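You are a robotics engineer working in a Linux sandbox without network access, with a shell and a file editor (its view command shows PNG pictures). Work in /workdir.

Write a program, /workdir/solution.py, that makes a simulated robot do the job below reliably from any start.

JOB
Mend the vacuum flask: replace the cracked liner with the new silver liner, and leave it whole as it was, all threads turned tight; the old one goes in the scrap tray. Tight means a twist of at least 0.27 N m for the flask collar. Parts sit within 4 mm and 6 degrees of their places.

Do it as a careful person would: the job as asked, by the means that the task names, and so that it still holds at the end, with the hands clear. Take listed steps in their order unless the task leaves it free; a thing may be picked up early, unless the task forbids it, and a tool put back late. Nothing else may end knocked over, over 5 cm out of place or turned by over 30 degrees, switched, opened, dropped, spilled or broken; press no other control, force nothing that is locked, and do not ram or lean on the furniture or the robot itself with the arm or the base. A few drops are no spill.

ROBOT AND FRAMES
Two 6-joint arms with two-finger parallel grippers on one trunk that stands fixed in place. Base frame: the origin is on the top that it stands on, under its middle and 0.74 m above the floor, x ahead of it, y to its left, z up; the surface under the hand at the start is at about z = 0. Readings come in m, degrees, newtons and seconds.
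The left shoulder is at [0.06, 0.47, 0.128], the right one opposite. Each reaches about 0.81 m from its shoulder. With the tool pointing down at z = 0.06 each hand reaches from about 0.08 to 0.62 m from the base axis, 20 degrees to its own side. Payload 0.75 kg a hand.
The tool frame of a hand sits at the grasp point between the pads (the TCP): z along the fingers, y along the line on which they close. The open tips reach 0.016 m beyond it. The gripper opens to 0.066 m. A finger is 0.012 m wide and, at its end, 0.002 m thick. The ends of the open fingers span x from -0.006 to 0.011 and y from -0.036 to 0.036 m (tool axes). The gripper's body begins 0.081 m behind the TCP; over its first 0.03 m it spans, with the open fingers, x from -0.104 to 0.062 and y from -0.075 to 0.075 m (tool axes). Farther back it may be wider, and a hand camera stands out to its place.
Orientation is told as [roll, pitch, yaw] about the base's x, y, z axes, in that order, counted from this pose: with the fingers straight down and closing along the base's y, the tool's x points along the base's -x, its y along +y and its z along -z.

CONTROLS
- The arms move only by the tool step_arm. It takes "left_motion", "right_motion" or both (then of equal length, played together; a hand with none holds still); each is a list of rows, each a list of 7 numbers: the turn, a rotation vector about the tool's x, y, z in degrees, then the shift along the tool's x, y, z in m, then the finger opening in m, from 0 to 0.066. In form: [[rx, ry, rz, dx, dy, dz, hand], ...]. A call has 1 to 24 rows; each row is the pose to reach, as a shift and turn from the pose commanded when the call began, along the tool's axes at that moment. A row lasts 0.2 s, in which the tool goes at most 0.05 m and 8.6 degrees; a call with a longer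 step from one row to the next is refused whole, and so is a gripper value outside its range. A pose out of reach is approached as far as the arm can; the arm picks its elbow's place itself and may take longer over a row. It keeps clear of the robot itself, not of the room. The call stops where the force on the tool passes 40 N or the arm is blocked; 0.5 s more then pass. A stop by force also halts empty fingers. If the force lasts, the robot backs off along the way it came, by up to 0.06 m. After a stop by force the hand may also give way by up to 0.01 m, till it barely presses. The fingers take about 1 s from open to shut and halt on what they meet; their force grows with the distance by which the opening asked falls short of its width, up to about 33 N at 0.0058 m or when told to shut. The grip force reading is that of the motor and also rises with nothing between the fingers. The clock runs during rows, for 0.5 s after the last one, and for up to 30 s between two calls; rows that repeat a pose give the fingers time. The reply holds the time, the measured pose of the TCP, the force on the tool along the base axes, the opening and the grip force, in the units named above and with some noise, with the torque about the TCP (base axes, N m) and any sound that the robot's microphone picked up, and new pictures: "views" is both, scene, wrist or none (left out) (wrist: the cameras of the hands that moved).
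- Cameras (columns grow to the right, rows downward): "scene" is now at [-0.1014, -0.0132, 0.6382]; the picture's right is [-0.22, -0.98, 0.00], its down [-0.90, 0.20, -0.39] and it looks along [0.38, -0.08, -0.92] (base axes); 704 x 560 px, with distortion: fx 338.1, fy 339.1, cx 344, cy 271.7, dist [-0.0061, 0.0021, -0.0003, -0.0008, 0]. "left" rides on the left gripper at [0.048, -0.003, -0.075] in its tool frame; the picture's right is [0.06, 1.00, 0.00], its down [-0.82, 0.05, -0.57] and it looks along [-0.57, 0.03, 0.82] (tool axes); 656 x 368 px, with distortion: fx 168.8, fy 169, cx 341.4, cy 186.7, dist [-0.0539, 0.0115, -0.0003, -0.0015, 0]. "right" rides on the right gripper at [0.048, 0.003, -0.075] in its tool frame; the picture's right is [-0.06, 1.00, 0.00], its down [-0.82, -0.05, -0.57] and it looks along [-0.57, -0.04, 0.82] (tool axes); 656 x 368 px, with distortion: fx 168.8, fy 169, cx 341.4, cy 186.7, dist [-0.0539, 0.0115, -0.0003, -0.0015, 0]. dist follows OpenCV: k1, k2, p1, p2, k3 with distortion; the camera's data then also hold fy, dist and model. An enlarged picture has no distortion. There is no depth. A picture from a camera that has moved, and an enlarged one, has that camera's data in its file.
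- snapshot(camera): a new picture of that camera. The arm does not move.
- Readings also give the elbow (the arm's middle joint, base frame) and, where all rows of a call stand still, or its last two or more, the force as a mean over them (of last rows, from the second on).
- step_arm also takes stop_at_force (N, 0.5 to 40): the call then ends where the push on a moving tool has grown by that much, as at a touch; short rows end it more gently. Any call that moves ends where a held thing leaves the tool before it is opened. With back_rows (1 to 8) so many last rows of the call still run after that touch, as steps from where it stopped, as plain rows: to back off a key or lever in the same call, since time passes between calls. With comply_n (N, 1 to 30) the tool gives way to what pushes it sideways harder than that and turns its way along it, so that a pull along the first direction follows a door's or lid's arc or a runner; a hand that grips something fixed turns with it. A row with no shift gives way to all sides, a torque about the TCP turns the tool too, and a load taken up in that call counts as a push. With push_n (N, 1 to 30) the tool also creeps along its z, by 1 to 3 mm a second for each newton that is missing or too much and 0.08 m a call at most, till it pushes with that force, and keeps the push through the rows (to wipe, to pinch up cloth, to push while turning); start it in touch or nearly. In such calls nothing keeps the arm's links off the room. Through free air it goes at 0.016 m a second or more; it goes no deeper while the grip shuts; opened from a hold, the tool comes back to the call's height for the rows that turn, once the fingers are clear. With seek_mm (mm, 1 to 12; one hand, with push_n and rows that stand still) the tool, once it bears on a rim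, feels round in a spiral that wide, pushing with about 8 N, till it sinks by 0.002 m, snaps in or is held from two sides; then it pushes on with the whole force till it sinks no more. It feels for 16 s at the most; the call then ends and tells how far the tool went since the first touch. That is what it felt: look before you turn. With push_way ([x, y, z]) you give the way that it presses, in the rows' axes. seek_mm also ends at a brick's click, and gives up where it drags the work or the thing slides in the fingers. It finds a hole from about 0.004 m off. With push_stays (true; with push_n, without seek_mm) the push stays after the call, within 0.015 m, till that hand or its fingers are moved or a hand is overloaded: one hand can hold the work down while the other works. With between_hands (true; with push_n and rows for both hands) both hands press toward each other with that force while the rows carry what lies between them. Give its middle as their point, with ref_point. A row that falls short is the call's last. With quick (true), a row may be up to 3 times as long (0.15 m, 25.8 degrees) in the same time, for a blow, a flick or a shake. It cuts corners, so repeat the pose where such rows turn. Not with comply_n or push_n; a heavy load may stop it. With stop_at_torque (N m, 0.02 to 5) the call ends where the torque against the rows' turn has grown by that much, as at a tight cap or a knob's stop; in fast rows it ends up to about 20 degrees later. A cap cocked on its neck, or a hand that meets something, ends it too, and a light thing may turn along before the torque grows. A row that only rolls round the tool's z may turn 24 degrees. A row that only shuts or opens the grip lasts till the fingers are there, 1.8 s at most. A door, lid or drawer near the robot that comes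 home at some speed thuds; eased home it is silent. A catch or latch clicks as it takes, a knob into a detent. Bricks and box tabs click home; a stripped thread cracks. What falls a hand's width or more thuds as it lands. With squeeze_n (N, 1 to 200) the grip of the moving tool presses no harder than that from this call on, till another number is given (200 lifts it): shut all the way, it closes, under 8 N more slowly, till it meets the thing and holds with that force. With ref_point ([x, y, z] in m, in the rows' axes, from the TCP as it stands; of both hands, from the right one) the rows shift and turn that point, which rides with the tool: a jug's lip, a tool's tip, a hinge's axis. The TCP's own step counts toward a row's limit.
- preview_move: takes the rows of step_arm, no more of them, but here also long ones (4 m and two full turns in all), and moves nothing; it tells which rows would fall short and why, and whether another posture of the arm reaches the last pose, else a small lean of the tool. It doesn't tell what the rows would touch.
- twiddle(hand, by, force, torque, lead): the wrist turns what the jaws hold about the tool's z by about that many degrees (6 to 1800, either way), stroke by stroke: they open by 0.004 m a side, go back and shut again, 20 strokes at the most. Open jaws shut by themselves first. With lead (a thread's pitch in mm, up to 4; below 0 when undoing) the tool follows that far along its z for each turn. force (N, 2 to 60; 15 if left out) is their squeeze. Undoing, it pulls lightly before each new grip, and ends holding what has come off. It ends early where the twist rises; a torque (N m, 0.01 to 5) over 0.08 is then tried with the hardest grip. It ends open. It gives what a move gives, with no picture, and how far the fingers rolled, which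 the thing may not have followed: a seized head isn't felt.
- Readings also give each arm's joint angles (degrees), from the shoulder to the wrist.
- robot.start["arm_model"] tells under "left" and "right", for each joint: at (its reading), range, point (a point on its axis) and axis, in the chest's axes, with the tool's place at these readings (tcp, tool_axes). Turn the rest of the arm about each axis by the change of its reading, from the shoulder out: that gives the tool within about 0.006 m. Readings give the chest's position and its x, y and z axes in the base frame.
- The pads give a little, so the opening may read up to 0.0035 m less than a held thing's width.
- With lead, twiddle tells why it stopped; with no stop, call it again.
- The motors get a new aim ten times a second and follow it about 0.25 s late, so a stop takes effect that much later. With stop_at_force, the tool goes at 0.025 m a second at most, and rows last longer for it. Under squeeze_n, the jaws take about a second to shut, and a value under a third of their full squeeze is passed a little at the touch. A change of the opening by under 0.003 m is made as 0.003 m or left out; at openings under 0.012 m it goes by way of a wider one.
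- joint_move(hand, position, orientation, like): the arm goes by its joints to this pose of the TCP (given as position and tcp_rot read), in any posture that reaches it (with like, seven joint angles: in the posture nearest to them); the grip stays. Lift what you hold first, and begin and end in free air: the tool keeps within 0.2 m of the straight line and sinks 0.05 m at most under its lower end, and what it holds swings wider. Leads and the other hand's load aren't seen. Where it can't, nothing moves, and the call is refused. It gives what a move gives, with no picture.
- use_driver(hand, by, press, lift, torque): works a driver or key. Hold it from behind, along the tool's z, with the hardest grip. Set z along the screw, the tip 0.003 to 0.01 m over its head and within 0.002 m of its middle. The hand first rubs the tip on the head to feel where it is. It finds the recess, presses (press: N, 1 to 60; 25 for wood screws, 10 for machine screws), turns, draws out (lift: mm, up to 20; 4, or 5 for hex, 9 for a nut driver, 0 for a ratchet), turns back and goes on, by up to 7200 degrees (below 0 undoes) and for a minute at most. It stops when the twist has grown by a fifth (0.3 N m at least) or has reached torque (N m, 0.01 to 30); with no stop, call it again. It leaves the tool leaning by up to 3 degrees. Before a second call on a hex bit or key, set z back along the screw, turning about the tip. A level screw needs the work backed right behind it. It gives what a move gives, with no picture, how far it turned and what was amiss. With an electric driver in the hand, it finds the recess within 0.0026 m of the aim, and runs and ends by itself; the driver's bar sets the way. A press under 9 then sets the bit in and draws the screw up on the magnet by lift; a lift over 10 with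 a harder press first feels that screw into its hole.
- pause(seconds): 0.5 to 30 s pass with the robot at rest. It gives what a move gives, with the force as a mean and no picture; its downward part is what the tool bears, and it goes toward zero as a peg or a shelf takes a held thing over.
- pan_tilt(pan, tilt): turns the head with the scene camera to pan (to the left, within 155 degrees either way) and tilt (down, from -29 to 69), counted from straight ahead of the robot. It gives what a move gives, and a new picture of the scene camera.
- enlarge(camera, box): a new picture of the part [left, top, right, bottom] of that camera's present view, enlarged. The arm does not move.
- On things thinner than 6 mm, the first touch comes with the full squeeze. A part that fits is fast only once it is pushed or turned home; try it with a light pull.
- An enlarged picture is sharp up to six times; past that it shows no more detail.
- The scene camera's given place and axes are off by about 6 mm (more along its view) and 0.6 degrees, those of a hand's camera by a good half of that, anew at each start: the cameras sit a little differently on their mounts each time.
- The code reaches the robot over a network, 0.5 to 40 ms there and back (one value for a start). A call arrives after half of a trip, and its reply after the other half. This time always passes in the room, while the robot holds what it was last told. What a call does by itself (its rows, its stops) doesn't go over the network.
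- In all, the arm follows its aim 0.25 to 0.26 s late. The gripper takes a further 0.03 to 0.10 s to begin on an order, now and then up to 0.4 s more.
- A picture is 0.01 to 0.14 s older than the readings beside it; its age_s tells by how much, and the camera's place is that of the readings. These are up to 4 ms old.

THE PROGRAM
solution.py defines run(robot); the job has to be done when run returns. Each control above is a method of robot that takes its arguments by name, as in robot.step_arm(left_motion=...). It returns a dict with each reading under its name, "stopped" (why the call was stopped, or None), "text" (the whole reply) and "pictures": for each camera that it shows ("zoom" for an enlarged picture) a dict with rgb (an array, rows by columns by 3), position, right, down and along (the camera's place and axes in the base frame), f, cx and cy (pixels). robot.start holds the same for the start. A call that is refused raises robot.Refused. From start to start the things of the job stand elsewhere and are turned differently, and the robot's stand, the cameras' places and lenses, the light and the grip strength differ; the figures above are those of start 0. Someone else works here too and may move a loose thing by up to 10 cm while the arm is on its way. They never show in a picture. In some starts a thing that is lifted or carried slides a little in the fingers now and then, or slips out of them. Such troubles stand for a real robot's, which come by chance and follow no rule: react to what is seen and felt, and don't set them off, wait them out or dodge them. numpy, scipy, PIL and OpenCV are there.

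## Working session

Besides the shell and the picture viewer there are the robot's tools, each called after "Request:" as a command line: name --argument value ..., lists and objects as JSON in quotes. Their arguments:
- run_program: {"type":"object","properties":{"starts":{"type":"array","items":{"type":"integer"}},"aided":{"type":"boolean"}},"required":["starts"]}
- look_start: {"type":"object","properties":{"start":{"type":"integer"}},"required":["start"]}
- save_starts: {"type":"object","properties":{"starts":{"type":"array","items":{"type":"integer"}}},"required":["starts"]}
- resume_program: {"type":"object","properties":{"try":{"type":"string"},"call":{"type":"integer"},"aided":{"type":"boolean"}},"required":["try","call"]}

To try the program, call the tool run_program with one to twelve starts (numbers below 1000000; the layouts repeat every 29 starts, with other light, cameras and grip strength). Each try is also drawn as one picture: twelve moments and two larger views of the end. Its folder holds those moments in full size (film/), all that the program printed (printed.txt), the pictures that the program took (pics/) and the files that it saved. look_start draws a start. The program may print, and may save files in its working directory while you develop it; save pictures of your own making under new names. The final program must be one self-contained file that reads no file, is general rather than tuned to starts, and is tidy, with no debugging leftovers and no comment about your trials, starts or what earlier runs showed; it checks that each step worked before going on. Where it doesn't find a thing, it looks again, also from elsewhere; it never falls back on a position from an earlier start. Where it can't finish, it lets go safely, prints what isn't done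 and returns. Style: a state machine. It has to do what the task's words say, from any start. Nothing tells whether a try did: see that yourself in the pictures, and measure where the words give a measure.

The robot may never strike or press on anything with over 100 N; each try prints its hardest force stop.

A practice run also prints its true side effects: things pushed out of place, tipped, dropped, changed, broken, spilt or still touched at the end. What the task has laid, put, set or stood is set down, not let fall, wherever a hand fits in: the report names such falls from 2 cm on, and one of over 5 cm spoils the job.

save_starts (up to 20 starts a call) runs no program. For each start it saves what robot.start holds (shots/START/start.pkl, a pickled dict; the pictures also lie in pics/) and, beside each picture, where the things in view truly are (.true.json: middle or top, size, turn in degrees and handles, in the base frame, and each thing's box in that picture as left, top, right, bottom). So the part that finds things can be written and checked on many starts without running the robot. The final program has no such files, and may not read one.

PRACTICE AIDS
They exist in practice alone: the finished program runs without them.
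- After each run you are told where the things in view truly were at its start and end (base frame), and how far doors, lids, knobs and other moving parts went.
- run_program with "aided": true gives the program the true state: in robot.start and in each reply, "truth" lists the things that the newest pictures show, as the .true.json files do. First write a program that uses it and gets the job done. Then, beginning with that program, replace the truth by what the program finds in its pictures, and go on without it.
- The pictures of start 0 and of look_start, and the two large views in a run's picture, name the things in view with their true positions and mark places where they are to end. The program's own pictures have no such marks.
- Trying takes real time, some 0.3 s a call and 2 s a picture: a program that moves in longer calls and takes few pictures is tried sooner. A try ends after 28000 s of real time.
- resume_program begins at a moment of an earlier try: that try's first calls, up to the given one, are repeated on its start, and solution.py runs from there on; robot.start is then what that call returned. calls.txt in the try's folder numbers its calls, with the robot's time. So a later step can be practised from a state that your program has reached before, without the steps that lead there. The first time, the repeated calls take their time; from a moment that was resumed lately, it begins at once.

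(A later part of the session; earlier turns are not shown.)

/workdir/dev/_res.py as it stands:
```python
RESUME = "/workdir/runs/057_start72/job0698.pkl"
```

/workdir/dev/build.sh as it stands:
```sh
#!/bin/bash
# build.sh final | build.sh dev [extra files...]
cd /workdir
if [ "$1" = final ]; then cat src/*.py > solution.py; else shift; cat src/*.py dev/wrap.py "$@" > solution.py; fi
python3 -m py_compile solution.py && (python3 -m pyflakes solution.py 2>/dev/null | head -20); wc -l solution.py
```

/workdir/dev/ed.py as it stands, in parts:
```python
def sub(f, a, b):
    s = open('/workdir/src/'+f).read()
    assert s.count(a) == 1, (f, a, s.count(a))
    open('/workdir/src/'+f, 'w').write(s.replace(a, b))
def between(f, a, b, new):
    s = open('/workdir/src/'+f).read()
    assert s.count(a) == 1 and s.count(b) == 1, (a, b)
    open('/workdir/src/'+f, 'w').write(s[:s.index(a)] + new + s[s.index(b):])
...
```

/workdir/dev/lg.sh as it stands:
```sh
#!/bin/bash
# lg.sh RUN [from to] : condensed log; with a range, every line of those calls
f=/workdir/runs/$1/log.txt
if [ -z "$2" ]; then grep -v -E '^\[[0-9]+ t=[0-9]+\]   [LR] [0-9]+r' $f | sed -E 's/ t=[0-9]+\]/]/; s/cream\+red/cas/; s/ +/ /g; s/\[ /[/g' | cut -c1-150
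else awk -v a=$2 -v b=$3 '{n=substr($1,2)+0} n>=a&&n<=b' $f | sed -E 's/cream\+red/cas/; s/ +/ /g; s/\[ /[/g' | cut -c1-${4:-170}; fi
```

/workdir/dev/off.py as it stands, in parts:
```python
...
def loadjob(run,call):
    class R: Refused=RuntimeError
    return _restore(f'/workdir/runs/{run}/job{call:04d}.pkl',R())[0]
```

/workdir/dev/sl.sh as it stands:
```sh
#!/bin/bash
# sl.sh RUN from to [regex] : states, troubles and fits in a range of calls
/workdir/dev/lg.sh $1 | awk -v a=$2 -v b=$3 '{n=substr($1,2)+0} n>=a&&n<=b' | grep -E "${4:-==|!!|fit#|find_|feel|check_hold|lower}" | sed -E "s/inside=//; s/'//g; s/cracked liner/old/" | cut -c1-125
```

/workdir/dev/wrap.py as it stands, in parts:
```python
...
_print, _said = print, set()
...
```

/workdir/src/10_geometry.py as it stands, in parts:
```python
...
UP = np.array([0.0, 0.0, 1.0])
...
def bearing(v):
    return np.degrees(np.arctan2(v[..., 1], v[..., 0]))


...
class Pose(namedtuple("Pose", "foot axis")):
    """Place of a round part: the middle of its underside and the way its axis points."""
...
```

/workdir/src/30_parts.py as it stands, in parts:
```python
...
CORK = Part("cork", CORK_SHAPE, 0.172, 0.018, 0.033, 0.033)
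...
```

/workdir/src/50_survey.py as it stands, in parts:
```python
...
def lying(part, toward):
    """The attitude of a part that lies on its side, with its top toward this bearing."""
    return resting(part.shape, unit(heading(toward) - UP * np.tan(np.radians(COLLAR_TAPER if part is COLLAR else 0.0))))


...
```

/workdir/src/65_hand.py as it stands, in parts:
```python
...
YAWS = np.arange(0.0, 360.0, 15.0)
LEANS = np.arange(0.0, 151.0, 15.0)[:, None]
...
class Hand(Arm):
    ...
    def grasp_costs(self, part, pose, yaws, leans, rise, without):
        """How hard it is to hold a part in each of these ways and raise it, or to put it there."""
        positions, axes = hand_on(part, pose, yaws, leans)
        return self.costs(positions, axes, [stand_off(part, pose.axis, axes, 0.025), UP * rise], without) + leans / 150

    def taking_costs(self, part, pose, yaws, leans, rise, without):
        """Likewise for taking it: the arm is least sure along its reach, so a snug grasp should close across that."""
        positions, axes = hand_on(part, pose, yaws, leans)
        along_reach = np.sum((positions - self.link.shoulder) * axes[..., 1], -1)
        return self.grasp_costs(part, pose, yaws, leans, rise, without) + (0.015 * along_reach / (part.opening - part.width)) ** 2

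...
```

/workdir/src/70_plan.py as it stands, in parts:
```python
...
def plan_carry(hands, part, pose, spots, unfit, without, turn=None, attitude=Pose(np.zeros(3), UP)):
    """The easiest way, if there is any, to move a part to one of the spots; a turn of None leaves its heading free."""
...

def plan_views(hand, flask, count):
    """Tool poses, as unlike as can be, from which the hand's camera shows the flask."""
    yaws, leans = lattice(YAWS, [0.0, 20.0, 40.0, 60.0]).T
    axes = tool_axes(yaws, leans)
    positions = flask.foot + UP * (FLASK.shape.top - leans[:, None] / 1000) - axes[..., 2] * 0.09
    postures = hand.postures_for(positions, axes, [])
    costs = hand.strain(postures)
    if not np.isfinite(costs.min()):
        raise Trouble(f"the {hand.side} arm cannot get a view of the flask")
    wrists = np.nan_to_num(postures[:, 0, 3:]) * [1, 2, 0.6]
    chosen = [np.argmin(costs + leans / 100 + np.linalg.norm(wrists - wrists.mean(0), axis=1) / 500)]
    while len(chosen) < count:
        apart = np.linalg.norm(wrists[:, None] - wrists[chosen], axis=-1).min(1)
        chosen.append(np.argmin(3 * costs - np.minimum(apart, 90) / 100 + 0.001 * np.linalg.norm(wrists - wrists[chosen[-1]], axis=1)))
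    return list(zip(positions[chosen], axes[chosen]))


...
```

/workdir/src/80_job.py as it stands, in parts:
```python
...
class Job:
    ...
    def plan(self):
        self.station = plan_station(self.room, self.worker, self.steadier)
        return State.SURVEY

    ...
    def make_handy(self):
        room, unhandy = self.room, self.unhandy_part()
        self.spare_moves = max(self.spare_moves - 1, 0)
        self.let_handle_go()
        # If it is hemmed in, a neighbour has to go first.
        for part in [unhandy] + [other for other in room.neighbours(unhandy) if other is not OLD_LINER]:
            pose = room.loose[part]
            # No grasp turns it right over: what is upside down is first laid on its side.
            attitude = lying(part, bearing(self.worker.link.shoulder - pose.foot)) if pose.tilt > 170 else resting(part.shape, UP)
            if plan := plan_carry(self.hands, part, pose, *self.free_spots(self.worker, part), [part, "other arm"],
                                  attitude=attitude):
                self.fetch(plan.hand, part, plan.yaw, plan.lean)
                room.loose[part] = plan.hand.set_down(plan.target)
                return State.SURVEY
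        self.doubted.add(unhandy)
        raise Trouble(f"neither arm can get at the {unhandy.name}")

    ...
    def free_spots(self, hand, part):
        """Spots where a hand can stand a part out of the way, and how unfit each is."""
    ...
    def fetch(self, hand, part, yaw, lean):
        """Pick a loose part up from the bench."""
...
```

```bash
cd /workdir && cat src/60_arm.py; cat dev/off.py
```

```text
# --------------------------------------------------------------------------------------
# Driving the robot
# --------------------------------------------------------------------------------------

class Trouble(Exception):
    """A step did not go as it should."""


class Rig:
    """The robot with its newest readings."""

    def __init__(self, robot):
        self.robot = robot
        self.readings = robot.start

    def call(self, control, **arguments):
        try:
            reply = getattr(self.robot, control)(**arguments)
        except self.robot.Refused as refusal:
            raise Trouble(f"{control} was refused: {refusal}") from refusal
        if "left_position" in reply:
            self.readings = reply
        return reply

    def look(self, pan, tilt):
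        return View(self.call("pan_tilt", pan=float(pan), tilt=float(tilt))["pictures"]["scene"])

    def zoom(self, camera, view, points):
        """An enlarged picture of the part of a camera's view that holds these points; of all of it for None."""
        size = np.array([view.width, view.height], float)
        pixels = np.array([0 * size, size]) if points is None else view.project(points)
        low, high = np.clip(pixels.min(0), 0, size), np.clip(pixels.max(0), 0, size)
        half = size / 2 * np.clip(np.max((high - low) / size), 0.17, 1.0)
        middle = np.clip((low + high) / 2, half, size - half)
        box = [int(round(v)) for v in (*(middle - half), *(middle + half))]
        return View(self.call("enlarge", camera=camera, box=box)["pictures"]["zoom"])


def tightness(gaps):
    """A cost that rises from 0 at a roomy gap to 1 at none."""
    return (np.maximum(ROOMY - gaps, 0) / ROOMY) ** 2


def ball_gaps(centres, radii, other_centres, other_radii):
    """The least gap between two sets of balls, for each of a row of such sets."""
    squares = (np.sum(centres ** 2, -1)[..., None] + np.sum(other_centres ** 2, -1)[:, None]
               - 2 * centres @ other_centres.transpose(0, 2, 1))
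    return np.min(np.sqrt(np.maximum(squares, 0)) - radii[:, None] - other_radii, axis=(1, 2))


def effort_of(changes):
    """The size of changes of posture, in which the wrist's joints count for less."""
    return np.linalg.norm(changes * [1, 1, 1, 0.5, 0.5, 0.3], axis=-1)


def way_length(corners):
    return float(effort_of(np.diff(corners, axis=0)).sum())


def densely(corners, step):
    """Postures along a way, about step degrees apart."""
    legs = [np.linspace(a, b, 2 + int(way_length([a, b]) / step))[1:] for a, b in zip(corners, corners[1:])]
    return np.concatenate([[corners[0]], *legs])


def is_posture(posture):
    return not np.isnan(posture).any()


ROOMY, TOO_CLOSE, BLOCKED = 0.035, 0.006, 1e6


class Arm:
    """One arm: planned and straight moves, its grip and its camera.

    Postures are joint readings.  drive turns them into the poses that the robot reads and is told,
    link into the true ones.  Each joint hangs back from its aim by sag and sticks within play to
    either side of that; both are learnt on the move.
    """
    SAG = np.array([0.0, -1.25, -0.25, 0.0, 0.0, 0.0])
    PLAY = np.array([0.18, 0.95, 0.4, 0.15, 0.2, 0.15])
    STILL = np.array([0.03, 0.04, 0.04, 0.08, 0.08, 0.2])
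    OFFSET_SPREAD = np.array([1.0, 1.0, 1.3, 2.0, 1.5, 3.0])
    ROW_SHIFT, ROW_TURN, MOST_ROWS = 0.040, 8.0, 24

    def __init__(self, rig, side, room):
        self.rig, self.side, self.room, self.other = rig, side, room, None
        self.drive, self.link = Linkage(side), Linkage(side)
        self.aim = self.posture
        self.sag, self.play, self.ways = self.SAG.copy(), self.PLAY.copy(), np.zeros(6)
        self.opening = OPEN
        self.load = None
        self.camera = View(rig.robot.start["pictures"][side]).seen_from(*self.read_pose)
        self.camera_offset, self.cast = np.zeros(3), np.zeros(2)
        self.shunned = []

    # ---- readings

    def reading(self, name):
        return np.array(self.rig.readings[f"{self.side}_{name}"], float)

    @property
    def read_pose(self):
        rotation = Rotation.from_euler("xyz", self.reading("tcp_rot"), degrees=True)
        return self.reading("position"), rotation.as_matrix() @ FINGERS_DOWN

    @property
    def posture(self):
        coarse = self.drive.posture_of(self.reading("joint angles"))
        fine = self.drive.solve(*self.read_pose, slack=20)
        return fine if np.abs(fine - coarse).max() < 2 else coarse

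    @property
    def position(self):
        return self.link.chain(self.posture)[2]

    @property
    def axes(self):
        return self.link.chain(self.posture)[3]

    @property
    def gap(self):
        return float(self.reading("finger_gap"))

    def in_tool(self, pose):
        return Pose((pose.foot - self.position) @ self.axes, pose.axis @ self.axes)

    def from_tool(self, pose):
        return Pose(self.position + self.axes @ pose.foot, self.axes @ pose.axis)

    def calibrate(self, sightings, place):
        """Find the joints' offsets that make (posture, pose in tool axes) sightings agree on one upright
        thing that stands near place; gives the misfit that is left, in standard deviations."""
        postures = np.array([posture for posture, _ in sightings])
        seen = np.array([[pose.at(FLASK.touch), pose.axis] for _, pose in sightings])

        def misfits(offsets):
            _, _, position, axes = self.drive.chain(postures + offsets)
            points, ups = np.einsum("nij,nkj->kni", axes, seen)
            points = points + position - place - UP * FLASK.touch
            middle = points.mean(0) * [1, 1, 0]
            return np.concatenate([np.ravel((points - middle) / 0.0005), np.ravel(ups[:, :2] / 0.004),
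                                   middle / 0.006, offsets / self.OFFSET_SPREAD])

        self.link.offsets = least_squares(misfits, self.link.offsets).x
        return float(np.sqrt(np.mean(misfits(self.link.offsets) ** 2)))

    # ---- planning

    def clearance(self, postures, without=(), working=False):
        """For each posture, how far the arm stays from everything; working fingers may near the bench."""
        if len(postures) > 1000:
            return np.concatenate([self.clearance(half, without, working) for half in np.array_split(postures, 2)])
        centres, radii = self.link.balls(postures, OPEN, self.load)
        hand = len(LINK_RADII) + len(GRIPPER)
        gaps = centres[..., 2] - radii
        gaps[:, hand:] = ROOMY if working else 2 * gaps[:, hand:]
        gaps = np.minimum(gaps, self.room.distance(centres, without) - radii).min(-1)
        body = slice(len(LINK_RADII) + 2, None)
        gaps = np.minimum(gaps, ball_gaps(centres[:, body], radii[body], centres[:, :9], radii[:9]) + 0.02)
        if "other arm" in without:
            return gaps
        other = self.other
        return np.minimum(gaps, ball_gaps(centres, radii, *other.link.balls(other.posture, other.gap, other.load)))

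    def postures_for(self, positions, axes, shifts):
        """For each tool pose, a row of postures: the one for it and those for these shifts from it."""
        return np.stack([self.link.solve(positions + shift, axes) for shift in (0.0, *shifts)], -2)

    def strain(self, postures, without=()):
        """For each row of postures, how near it comes to obstacles, joint limits and shunned postures, or inf."""
        able = np.all(np.abs(postures - postures[..., :1, :])[..., :5] < 50, (-1, -2))
        rows = postures[able]
        spare = np.minimum(rows - LOWEST, HIGHEST - rows).min((-1, -2))
        gaps = self.clearance(rows.reshape(-1, 6), without, working=True).reshape(rows.shape[:2]).min(-1)
        costs = np.full(able.shape, np.inf)
        costs[able] = np.where(gaps > TOO_CLOSE, 2 * tightness(gaps) + tightness(0.002 * spare), np.inf)
        for posture in self.shunned:
            costs[able] += 0.4 * np.exp(-(effort_of(rows - posture).min(-1) / 16) ** 2)
        return costs

    def shun(self):
        """Prefer other postures to the present one, in which something went wrong."""
        self.shunned.append(self.posture)

    def hindrance(self, way):
        """A way's length plus a cost for its tight places; over BLOCKED if it is not free."""
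        gaps = self.clearance(densely(way, 2.0))
        free = gaps.min() > min(TOO_CLOSE, gaps[0] - 0.003, gaps[-1] - 0.003)
        return way_length(way) + 100 * np.sum(tightness(gaps)) + (0 if free else BLOCKED)

    def plain_ways(self, start, goal):
        """The straight way, and those on which the tool rises and the arm is drawn in or stretched out."""

        def shifted(posture, height, reach=(0.0, 1.0)):
            _, wrist, position, axes = self.link.chain(posture)
            radius = norm((wrist - self.link.shoulder)[:2])
            shift = heading(posture[0]) * (np.clip(radius, *reach) - radius) + UP * max(height - position[2], 0)
            return self.link.solve(position + shift, axes, slack=3)

        ways = [[start, goal]]
        for height in (0.0, 0.1, 0.15, 0.2, 0.24, 0.27, 0.3, 0.34, 0.38, 0.42, 0.46):
            first, last = ([p for p in [shifted(end, height)] if is_posture(p)] for end in (start, goal))
            for reach in ((0.0, 1.0), (0.0, 0.38), (0.0, 0.3), (0.0, 0.22), (0.36, 0.36)):
                middle = [shifted(end, height, reach) for end in (start, goal)]
                if is_posture(middle):
                    ways += [[start, *first, *middle, *last, goal], [start, *middle, goal]]
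                    ways += [[start, *first, middle[0], *last, goal], [start, *first, middle[1], *last, goal]]
        return ways

    def route(self, goal):
        """The corners of a short and roomy way to a posture; if no plain way is free, the best is bent till it is."""
        best, lowest = None, np.inf
        for way in sorted(self.plain_ways(self.posture, goal), key=way_length):
            if way_length(way) < lowest and (cost := self.hindrance(way)) < lowest:
                best, lowest = way, cost
        if lowest > BLOCKED:
            best, chance = densely(best, way_length(best) / 6 + 1), np.random.default_rng(0)
            for _ in range(600):
                bump = np.exp(-((np.arange(len(best) - 2) - chance.uniform(-1, len(best) - 2)) / chance.uniform(0.6, 3)) ** 2)
                way = best.copy()
                way[1:-1] = np.clip(way[1:-1] + np.outer(bump, chance.normal(0, [6, 6, 8, 4, 8, 6])), LOWEST, HIGHEST)
                if (cost := self.hindrance(way)) < lowest:
                    best, lowest = way, cost
        if lowest > BLOCKED:
            raise Trouble(f"the {self.side} arm finds no free way")
        return best

    # ---- moving

    def send(self, aims, **options):
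        """Play postures as rows, and keep track of what the arm was last told."""
        _, _, origin, frame = self.drive.chain(self.aim)
        _, _, positions, axes = self.drive.chain(aims)
        rows = [[*rotvec_of(frame.T @ a), *(p - origin) @ frame, self.opening] for p, a in zip(positions, axes)]
        reply = self.rig.call("step_arm", **{f"{self.side}_motion": np.round(rows, 6).tolist()}, **options)
        self.aim = self.posture if reply["stopped"] else aims[-1]
        if reply["stopped"]:
            raise Trouble(f"the {self.side} arm was {reply['stopped']}")
        if "out of reach" in reply["text"] and np.abs(self.easy_aim(self.posture) - self.aim).max() > 3:
            self.take_over()
            raise Trouble(f"the {self.side} arm cannot reach there")
        return reply

    def follow(self, corners, pace=1.0, free=True):
        """Go along postures, taking up each joint's play; free tells that nothing should be touched."""
        start, aim = self.posture, self.aim.copy()
        aim[3:] = start[3:] + np.clip(aim[3:] - start[3:], -1, 1)
        anchor, aims, ways = start, [self.aim], np.zeros(6)
        for posture in densely(corners, 1.0):
            way = np.sign(posture - anchor) * (np.abs(posture - anchor) > self.STILL)
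            aim = np.where(way == 0, aim, posture + (self.sag + way * self.play) * self.burden(posture))
            anchor, ways = np.where(way == 0, anchor, posture), np.where(way == 0, ways, way)
            aims.append(aim)
        self.play_out(np.array(aims), pace)
        if free:
            lag = (self.aim - self.posture) / self.burden(self.posture)
            miss = np.clip(lag - self.sag - ways * self.play, -1, 1) * (ways != 0)
            turned_back = (ways * self.ways < 0) & (np.abs(corners[-1] - start).max() < 15)
            self.sag += miss * np.where(turned_back, 0.35, 0.7)
            self.play = np.clip(self.play + 0.35 * miss * ways * turned_back, 0.4 * self.PLAY, 1.8 * self.PLAY)
        self.ways = np.where(ways == 0, self.ways, ways)

    @staticmethod
    def burden(posture):
        """The shoulder's sag and play grow as the arm stretches out."""
        lever = UPPER_ARM * np.sin(np.radians(posture[1])) + FOREARM * np.sin(np.radians(posture[1] + posture[2]))
        return np.array([1, max(lever / 0.44, 0.4), 1, 1, 1, 1])

    def easy_aim(self, posture):
        """The aim with which the arm rests in a posture and pushes no way."""
        return posture + self.sag * self.burden(posture)

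    def play_out(self, aims, pace):
        """Play a run of aims, starting gently and easing into its end."""
        _, _, positions, axes = self.drive.chain(aims)
        turns = np.degrees(Rotation.from_matrix(axes[1:] @ axes[:-1].transpose(0, 2, 1)).magnitude())
        shifts = np.linalg.norm(np.diff(positions, axis=0), axis=1)
        effort = np.cumsum([0, *np.maximum(shifts / self.ROW_SHIFT, turns / self.ROW_TURN) / pace + 1e-6])
        cruise = max(int(np.ceil(effort[-1] - 1.25)), 0)
        shares = np.cumsum([0.5] + [1.0] * cruise + [0.5, 0.2, 0.05])
        rows = np.stack([np.interp(shares / shares[-1] * effort[-1], effort, joint) for joint in aims.T], -1)
        for batch in np.array_split(rows, int(np.ceil(len(rows) / self.MOST_ROWS))):
            self.send(batch)

    def line(self, position, axes):
        """Postures along the straight line to a pose."""
        start, frame = self.position, self.axes
        rotation = rotvec_of(axes @ frame.T)
        postures = [self.posture]
        for share in np.linspace(0, 1, 2 + int(max(norm(position - start) / 0.006, norm(rotation) / 2)))[1:]:
            postures.append(self.link.solve(start + (position - start) * share, turn(rotation * share) @ frame, slack=4))
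            if not np.abs(postures[-1] - postures[-2]).max() < 45:
                raise Trouble(f"the {self.side} arm cannot reach there")
        return postures

    def slide(self, position, axes=None, within=0.002, pace=0.5):
        """Move straight through free air, and correct till the tool is within that of the place sideways."""
        axes = self.axes if axes is None else axes
        for _ in range(12):
            if (norm((position - self.position) * [1, 1, 0.5]) <= within
                    and norm(rotvec_of(axes @ self.axes.T)) <= 0.4 + 200 * within):
                return
            self.follow(self.line(position, axes), pace)
        if norm(position - self.position) > within + 0.005:
            raise Trouble(f"the {self.side} arm is held up")

    def approach(self, position, axes, shift=np.zeros(3), within=0.003):
        """Go by a planned way to a place that lies shift away from a pose."""
        goal = self.link.solve(position + shift, axes, slack=4)
        if not is_posture(goal):
            raise Trouble(f"the {self.side} arm cannot reach there")
        self.follow(self.route(goal), 1.0 if self.load is None else 0.6)
        self.slide(position + shift, axes, within)

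    def feel(self, position, axes=None, step=0.004, give=0.004):
        """Move straight in short steps till the tool is there or stays give behind; tells how far it fell short.

        Near its shoulder the arm is stiffer: there the steps are shorter, and a firm push ends them sooner."""
        axes, start = self.axes if axes is None else axes, self.position
        way = unit(position - start)
        softness = np.clip(norm((start - self.link.shoulder)[:2]) / 0.33, 0.6, 1) ** 2
        targets = list(np.linspace(start, position, 1 + int(np.ceil(norm(position - start) / (step * softness))))[1:])
        lead = 0.0
        while targets:
            self.follow(self.line(targets[0] + way * lead, axes), 0.25, free=False)
            lag, push = np.dot(targets[0] - self.position, way), -self.reading("ft_force") @ way
            if lag <= give * (softness if push > 12 else 1):
                targets.pop(0)
            elif push < 7 and not lead:
                # With so little push it is only the joints' play that holds the tool back.
                lead = min(lag - 0.001, 0.006)
            else:
                break
        return float(np.dot(position - self.position, way))

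    def twist_aims(self, angle, advance):
        """The first and last aim of a roll about the tool's axis in which the arm yields to a thread."""
        goal = self.line(self.position + self.axes[:, 2] * advance, self.axes)[-1]
        goal[5] = np.clip(goal[5] + angle, LOWEST[5], HIGHEST[5])
        return self.easy_aim(self.posture), self.easy_aim(goal)

    def twist(self, angle, advance=0.0):
        self.play_out(densely([self.aim, *self.twist_aims(angle, advance)], 1.0), 1.0)

    def twist_against(self, limit, angle, step, advance=0.0):
        """Roll step by step till the torque against that reaches a limit; gives the highest torque."""
        gap, peak = self.gap, 0.0
        for aim in np.linspace(*self.twist_aims(angle, advance), 1 + int(np.ceil(abs(angle) / step)))[1:]:
            self.send(np.linspace(self.aim, aim, 3)[1:])
            peak = max(peak, -np.sign(angle) * self.reading("moment") @ self.axes[:, 2])
            if peak >= limit or self.gap < gap - 0.002:
                break
        return peak

    def lean_on(self, distance):
        """Put the aim that much farther along the tool's axis, wherever the tool is held up."""
        _, _, position, axes = self.drive.chain(self.aim)
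        goal = self.drive.solve(position + self.axes[:, 2] * distance, axes, slack=4)
        if not is_posture(goal):
            raise Trouble(f"the {self.side} arm cannot reach there")
        return self.send(np.linspace(self.aim, goal, 3)[1:])

    def relax(self):
        """Take the aim back to where the arm is, so that it presses on nothing."""
        self.play_out(np.array([self.aim, self.easy_aim(self.posture)]), 0.25)

    def take_over(self):
        """Give the arm an aim that is known exactly."""
        self.aim, self.sag, self.play = self.posture, self.SAG.copy(), self.PLAY.copy()
        self.rig.call("joint_move", hand=self.side, position=self.reading("position").tolist(),
                      orientation=self.reading("tcp_rot").tolist(), like=self.reading("joint angles").tolist())

    def grip(self, opening, squeeze=200):
        self.opening = float(opening)
        self.send(self.aim[None], squeeze_n=squeeze)
        return self.gap

    # ---- seeing

    def look(self, points):
        """An enlarged view of these points from where the hand's camera truly is."""
        view = self.rig.zoom(self.side, self.camera.carried_to(self.position, self.axes), points)
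        view = view.seen_from(*self.read_pose).carried_to(self.position + self.axes @ self.camera_offset, self.axes)
        hide_fingers(view, self.position, self.axes, self.gap)
        view.cast = self.cast
        return view

    def learn_cast(self):
        self.cast = colour_cast(self.look(None), bench_lattice(self.room, 0.02, 0.0))

    def find_own_camera(self):
        """Learn from the fingertips where the camera really sits; tells whether they showed clearly."""
        view = self.rig.zoom(self.side, self.camera, lattice((-0.02, 0.02), (-0.045, 0.045), [TIP]))
        offset, clearness = find_camera_offset(view.seen_from(*self.read_pose), self.gap)
        if clearness > 0.1:
            self.camera_offset = offset
        return clearness > 0.1
# exec it: loadjob(run, call) -> Job restored offline
import os; os.chdir('/tmp')
import subprocess
_src=''.join(open('/workdir/src/'+f).read() for f in sorted(os.listdir('/workdir/src')))+open('/workdir/dev/wrap.py').read()
exec(compile(_src,'sol','exec'))
os.chdir('/workdir')
def loadjob(run,call):
    class R: Refused=RuntimeError
    return _restore(f'/workdir/runs/{run}/job{call:04d}.pkl',R())[0]
```

```bash
cd /workdir && ls runs/060_start72/*.pkl | grep job | tail -30 | tr '\n' ' '; grep -n "def lying" -A8 src/*.py; grep -n "def resting" -A8 src/*.py; grep -n "def attitudes_of" -A12 src/*.py; cat src/10_geometry.py | sed -n 1,101p
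```

```text
runs/060_start72/job0698.pkl runs/060_start72/job0706.pkl runs/060_start72/job0750.pkl runs/060_start72/job0755.pkl runs/060_start72/job0765.pkl runs/060_start72/job0772.pkl runs/060_start72/job0782.pkl runs/060_start72/job0789.pkl runs/060_start72/job0799.pkl runs/060_start72/job0806.pkl runs/060_start72/job0816.pkl runs/060_start72/job0823.pkl src/50_survey.py:208:def lying(part, toward):
src/50_survey.py-209-    """The attitude of a part that lies on its side, with its top toward this bearing."""
src/50_survey.py-210-    return resting(part.shape, unit(heading(toward) - UP * np.tan(np.radians(COLLAR_TAPER if part is COLLAR else 0.0))))
src/50_survey.py-211-
src/50_survey.py-212-
src/50_survey.py-213-def attitudes_of(part):
src/50_survey.py-214-    """The kinds of attitude in which a part can rest: standing, upside down and lying."""
src/50_survey.py-215-    kinds = [[resting(part.shape, UP)], [resting(part.shape, -UP)], [lying(part, a) for a in range(0, 360, 15)]]
src/50_survey.py-216-    return kinds[:1 if part is SEAL else 3]
src/50_survey.py:203:def resting(shape, axis):
src/50_survey.py-204-    """The attitude of a round thing that rests over the origin with its axis pointing this way."""
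src/50_survey.py-205-    return Pose(UP * shape.underhang(axis) - axis * [1, 1, 0] * shape.top / 2, axis)
src/50_survey.py-206-
src/50_survey.py-207-
src/50_survey.py-208-def lying(part, toward):
src/50_survey.py-209-    """The attitude of a part that lies on its side, with its top toward this bearing."""
src/50_survey.py-210-    return resting(part.shape, unit(heading(toward) - UP * np.tan(np.radians(COLLAR_TAPER if part is COLLAR else 0.0))))
src/50_survey.py-211-
src/50_survey.py:213:def attitudes_of(part):
src/50_survey.py-214-    """The kinds of attitude in which a part can rest: standing, upside down and lying."""
src/50_survey.py-215-    kinds = [[resting(part.shape, UP)], [resting(part.shape, -UP)], [lying(part, a) for a in range(0, 360, 15)]]
src/50_survey.py-216-    return kinds[:1 if part is SEAL else 3]
src/50_survey.py-217-
src/50_survey.py-218-
src/50_survey.py-219-def find_handle(view, pose, blockers):
src/50_survey.py-220-    """The bearing at which the flask's handle shows best as a pale ridge, and how clearly it does."""
src/50_survey.py-221-    bearings = np.arange(0, 360, 1.0)
src/50_survey.py-222-    bar = np.array([(0.052, 0.111), (0.062, 0.111), (0.072, 0.109), (0.081, 0.101), (0.084, 0.09), (0.084, 0.075),
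src/50_survey.py-223-                    (0.084, 0.06), (0.081, 0.045), (0.07, 0.036), (0.058, 0.035)])
src/50_survey.py-224-    points = heading(bearings)[:, None] * bar[:, :1] + pose.at(bar[:, 1:])
src/50_survey.py-225-    aside = unit(np.cross(np.gradient(points, axis=1), view.origin - points)) * HANDLE_RADIUS

# --------------------------------------------------------------------------------------
# Geometry
# --------------------------------------------------------------------------------------

UP = np.array([0.0, 0.0, 1.0])
FINGERS_DOWN = np.diag([-1.0, 1.0, -1.0])


def norm(v):
    return float(np.linalg.norm(v))


def unit(v):
    v = np.asarray(v, float)
    return v / np.maximum(np.linalg.norm(v, axis=-1, keepdims=True), 1e-12)


def turn(rotvec):
    """Rotation matrix of a rotation vector in degrees."""
    return Rotation.from_rotvec(np.asarray(rotvec, float), degrees=True).as_matrix()


def rotvec_of(matrix):
    return Rotation.from_matrix(matrix).as_rotvec(degrees=True)


def wrap(angle):
    return (angle + 180.0) % 360.0 - 180.0


def bearing(v):
    return np.degrees(np.arctan2(v[..., 1], v[..., 0]))


def heading(angle):
    a = np.radians(angle)
    return np.stack([np.cos(a), np.sin(a), 0 * a], -1)


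def at_height(p, z):
    return np.array([p[0], p[1], z], float)


def angle_between(a, b):
    return float(np.degrees(np.arctan2(norm(np.cross(a, b)), np.dot(a, b))))


def swing(a, b):
    """The shortest rotation that takes direction a to direction b."""
    return turn(unit(np.cross(a, b) + [1e-11, 0, 0]) * angle_between(a, b))


def about(axis, angles):
    """Rotation matrices about coordinate axis 1 (y) or 2 (z)."""
    i, j = (axis + 1) % 3, (axis + 2) % 3
    a = np.radians(angles)
    matrices = np.zeros(np.shape(a) + (3, 3))
    matrices[..., axis, axis] = 1
    matrices[..., i, i] = matrices[..., j, j] = np.cos(a)
    matrices[..., j, i], matrices[..., i, j] = np.sin(a), -np.sin(a)
    return matrices


def tool_axes(yaw, lean=0.0):
    """Tool axes with the fingers leaning from straight down toward the bearing yaw."""
    return about(2, yaw) @ about(1, -lean) @ FINGERS_DOWN


def lattice(*axes):
    return np.stack(np.meshgrid(*axes, indexing="ij"), -1).reshape(-1, len(axes))


def least(costs):
    """The index of an array's lowest entry."""
    return np.unravel_index(np.argmin(costs), np.shape(costs))


def climb(score, start, steps, count, rounds):
    """Maximise score over ever finer grids; the first has count steps to each side of start."""
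    best, steps = np.array(start, float), np.array(steps, float)
    for level in range(rounds):
        marks = [np.arange(-n, n + 1) for n in (count if level == 0 else np.minimum(count, 2))]
        trials = best + np.stack(np.meshgrid(*marks), -1).reshape(-1, len(best)) * steps
        values = np.concatenate([score(part, level) for part in np.array_split(trials, len(trials) // 3000 + 1)])
        best, steps = trials[np.argmax(values)], steps / 2
    return best, float(values.max())


class Pose(namedtuple("Pose", "foot axis")):
    """Place of a round part: the middle of its underside and the way its axis points."""

    def at(self, height):
        return self.foot + self.axis * height

    def raised(self, height):
        return Pose(self.at(height), self.axis)

    @property
    def tilt(self):
        return angle_between(self.axis, UP)
```

```bash
cd /workdir && cat > dev/t12.py <<'EOF'
exec(open('/workdir/dev/off.py').read())
import time
job=loadjob('060_start72',706)
room=job.room
_print({p.name:(np.round(v.foot,3),np.round(v.axis,2)) for p,v in room.loose.items()}, job.worker.side, job.station, room.flask)
spots,unfit=job.free_spots(job.worker,CORK)
for s,u in zip(spots,unfit): _print(np.round(s[:2],2),round(u,2),end='; ')
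_print()
job=loadjob('060_start72',755)
room=job.room
pose=room.loose[CORK]
_print(pose)
for hand in job.hands:
    t=hand.taking_costs(CORK,pose,bearing(pose.axis)+YAWS,LEANS,0.04,[CORK,'other arm'])
    _print(hand.side,[(l[0],y,round(t[i,j],2)) for i,l in enumerate(LEANS) for j,y in enumerate(YAWS) if np.isfinite(t[i,j])])
spots,unfit=job.free_spots(job.worker,CORK)
s=job.worker.grasp_costs(CORK,Pose(spots[:,None,None],UP),YAWS[::2],LEANS,0.04,[CORK,'other arm'])
_print(np.round(s.min((0,2)),2))
EOF
python3 dev/t12.py
```

```text
{'cup': (array([0.2, 0.3, 0. ]), array([0., 0., 1.])), 'cracked liner': (array([ 0.2, -0.2,  0. ]), array([0., 0., 1.])), 'cork': (array([0.3, 0.2, 0. ]), array([ 0.,  0., -1.]))} left Station(foot=array([0.1, 0.1, 0. ]), handle=np.float64(-65.61758059012689)) Pose(foot=array([0.1, 0.1, 0. ]), axis=array([0., 0., 1.]))
[-0.   0.1] 0.21; [-0.   0.1] 0.7; [-0.   0.2] 0.2; [-0.   0.2] 0.2; [-0.1  0.1] inf; [-0.   0.1] 0.75; [-0.   0.2] 0.25; [-0.1  0.1] 0.8; [-0.   0.1] 0.28; [-0.1  0.1] 0.28; [-0.   0.2] 0.28; [-0.   0.1] inf; [-0.1  0.2] 0.31; [-0.1  0.2] 0.35; [-0.1  0.2] 0.43; [-0.   0.1] 1.51; [-0.   0.2] 0.41; [-0.1  0.2] 0.55; [-0.2  0.4] 0.79; [-0.2  0.4] 0.82; [-0.2  0.4] 1.07; [-0.2  0.4] 1.33; [-0.1  0.1] inf; [-0.2  0.4] 1.45; [-0.2  0.4] 1.17; [-0.2  0.4] 1.07; [-0.2  0.4] inf; [-0.2  0.4] inf; [-0.2  0.5] inf; [-0.2  0.4] inf; [-0.3  0.4] inf; [-0.2  0.5] inf; [-0.2  0.5] inf; [-0.3  0.4] inf; [-0.2  0.3] inf; [-0.2  0.5] inf; [-0.2  0.5] inf; [-0.3  0.5] inf; [-0.2  0.5] inf; [-0.2  0.5] 1.53; 
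Pose(foot=array([-0. ,  0.2,  0. ]), axis=array([-0.7,  0.7,  0. ]))
left [(np.float64(90.0), np.float64(0.0), np.float64(1.26)), (np.float64(105.0), np.float64(0.0), np.float64(1.4)), (np.float64(120.0), np.float64(0.0), np.float64(1.54)), (np.float64(135.0), np.float64(0.0), np.float64(2.11))]
right []
[0.  0.1 0.3 0.4 0.9 inf inf inf inf inf inf]
```

```bash
cd /workdir && cp -r src old/src_060 && cat > /tmp/e1.py <<'EOF'
exec(open('/workdir/dev/ed.py').read())
sub(P,'''def plan_views(''','''def plan_standing(worker, part, pose, spots, unfit):
    """A move toward standing a part on one of the spots.

    No grasp turns a part right over: one that is upside down is first laid on its side, ready for the worker."""
    hands, without = (worker, worker.other), [part, "other arm"]
    if pose.tilt < 170:
        return plan_carry(hands, part, pose, spots, unfit, without)
    attitudes = [lying(part, toward) for toward in YAWS[::2]]
    costs = [unfit + worker.grasp_costs(part, Pose(spots + foot, axis), bearing(axis), 45.0, 0.04, without)
             for foot, axis in attitudes]
    plans = (plan_carry(hands, part, pose, spots, costs[i], without, attitude=attitudes[i])
             for i in np.argsort(np.min(costs, 1)))
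    return next(filter(None, plans), None)


def plan_views(''')
between(J,'''            pose = room.loose[part]
            # No grasp turns''','''                self.fetch(plan.hand, part, plan.yaw, plan.lean)
                room.loose[part] = plan.hand''','''            if plan := plan_standing(self.worker, part, room.loose[part], *self.free_spots(self.worker, part)):
''')
EOF
cat dev/ed.py; python3 /tmp/e1.py; grep -n "def make_handy" -A16 src/80_job.py; cat dev/p_one.py; cat dev/res.sh
```

```text
def sub(f, a, b):
    s = open('/workdir/src/'+f).read()
    assert s.count(a) == 1, (f, a, s.count(a))
    open('/workdir/src/'+f, 'w').write(s.replace(a, b))
def between(f, a, b, new):
    s = open('/workdir/src/'+f).read()
    assert s.count(a) == 1 and s.count(b) == 1, (a, b)
    open('/workdir/src/'+f, 'w').write(s[:s.index(a)] + new + s[s.index(b):])
J, H, A, P, R, S, V = '80_job.py', '65_hand.py', '60_arm.py', '70_plan.py', '45_room.py', '50_survey.py', '20_vision.py'
162:    def make_handy(self):
163-        room, unhandy = self.room, self.unhandy_part()
164-        self.spare_moves = max(self.spare_moves - 1, 0)
165-        self.let_handle_go()
166-        # If it is hemmed in, a neighbour has to go first.
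167-        for part in [unhandy] + [other for other in room.neighbours(unhandy) if other is not OLD_LINER]:
168-            if plan := plan_standing(self.worker, part, room.loose[part], *self.free_spots(self.worker, part)):
169-                self.fetch(plan.hand, part, plan.yaw, plan.lean)
170-                room.loose[part] = plan.hand.set_down(plan.target)
171-                return State.SURVEY
172-        self.doubted.add(unhandy)
173-        raise Trouble(f"neither arm can get at the {unhandy.name}")
174-
175-    def bring_flask(self):
176-        """Carry the whole flask by its cup."""
177-        room, foot = self.room, self.station.foot
178-        self.spare_moves -= 1
def PROBE(job):
    state = State.SURVEY
    job.stuck = None
    for _ in range(16):
        try:
            state = getattr(job, state.name.lower())()
        except Trouble as e:
            print("trouble", e); state = State.RECOVER
        if state is State.STEADY: break
#!/bin/bash
# res.sh RUN CALL [probe.py] : build a dev solution that resumes from that snapshot
cd /workdir; printf 'RESUME = "/workdir/runs/%s/job%04d.pkl"\n' $1 $2 > dev/_res.py; dev/build.sh dev dev/_res.py $3
```

```bash
cd /workdir && dev/res.sh 057_start72 698 dev/p_one.py && python3 -c "import ast;ast.parse(open('solution.py').read())" && echo ok
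```

```text
2557 solution.py
ok
```

Request:
resume_program --try "runs/057_start72" --call 698 --aided true

```text
start 72: the program ran to its end; ended at 1357 s after 129 calls; force stops 0; side effects: none; picture: runs/061_start72/film.png
truly, at the start (base frame, m): flask casing middle [0.114, 0.03, 0.068], turned 81.0 degrees; new silver liner middle [-0.023, 0.141, 0.088], turned 81.0 degrees; flask collar middle [0.11, 0.005, 0.157], turned 81.0 degrees; flask cup middle [0.11, 0.005, 0.194], turned 81.0 degrees; scrap top [0.18, -0.225, 0.004], turned 95.0 degrees; scrap tray middle [0.18, -0.225, 0.02], turned 95.0 degrees
truly, at the end (base frame, m): flask casing middle [0.139, 0.126, 0.068], turned -73.0 degrees; new silver liner middle [0.132, 0.151, 0.1], turned 68.0 degrees; cork middle [-0.246, 0.391, 0.018], turned 93.0 degrees; flask collar middle [0.132, 0.151, 0.157], turned 74.0 degrees; flask cup middle [-0.043, 0.157, 0.024], turned -108.0 degrees; cracked liner middle [0.198, -0.22, 0.092], turned -91.0 degrees; scrap top [0.18, -0.225, 0.004], turned 95.0 degrees; scrap tray middle [0.18, -0.225, 0.02], turned 95.0 degrees; liner holder middle [0.048, 0.3, 0.02], turned 90.0 degrees; red sign middle [0.206, -0.78, 0.09], turned 90.0 degrees
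```

```bash
cd /workdir && dev/sl.sh 061_start72 698 900 '==|TROUBLE|trouble' | tail -20; dev/build.sh dev
```

```text
[698] == SURVEY [new liner, seal, collar]
[706] == MAKE_HANDY [new liner, seal, collar]
[739] == SURVEY [new liner, seal, collar]
[743] == MAKE_HANDY [new liner, seal, collar]
[783] == SURVEY [new liner, seal, collar]
[787] == MAKE_HANDY [new liner, seal, collar]
[822] == SURVEY [new liner, seal, collar]
2547 solution.py
```

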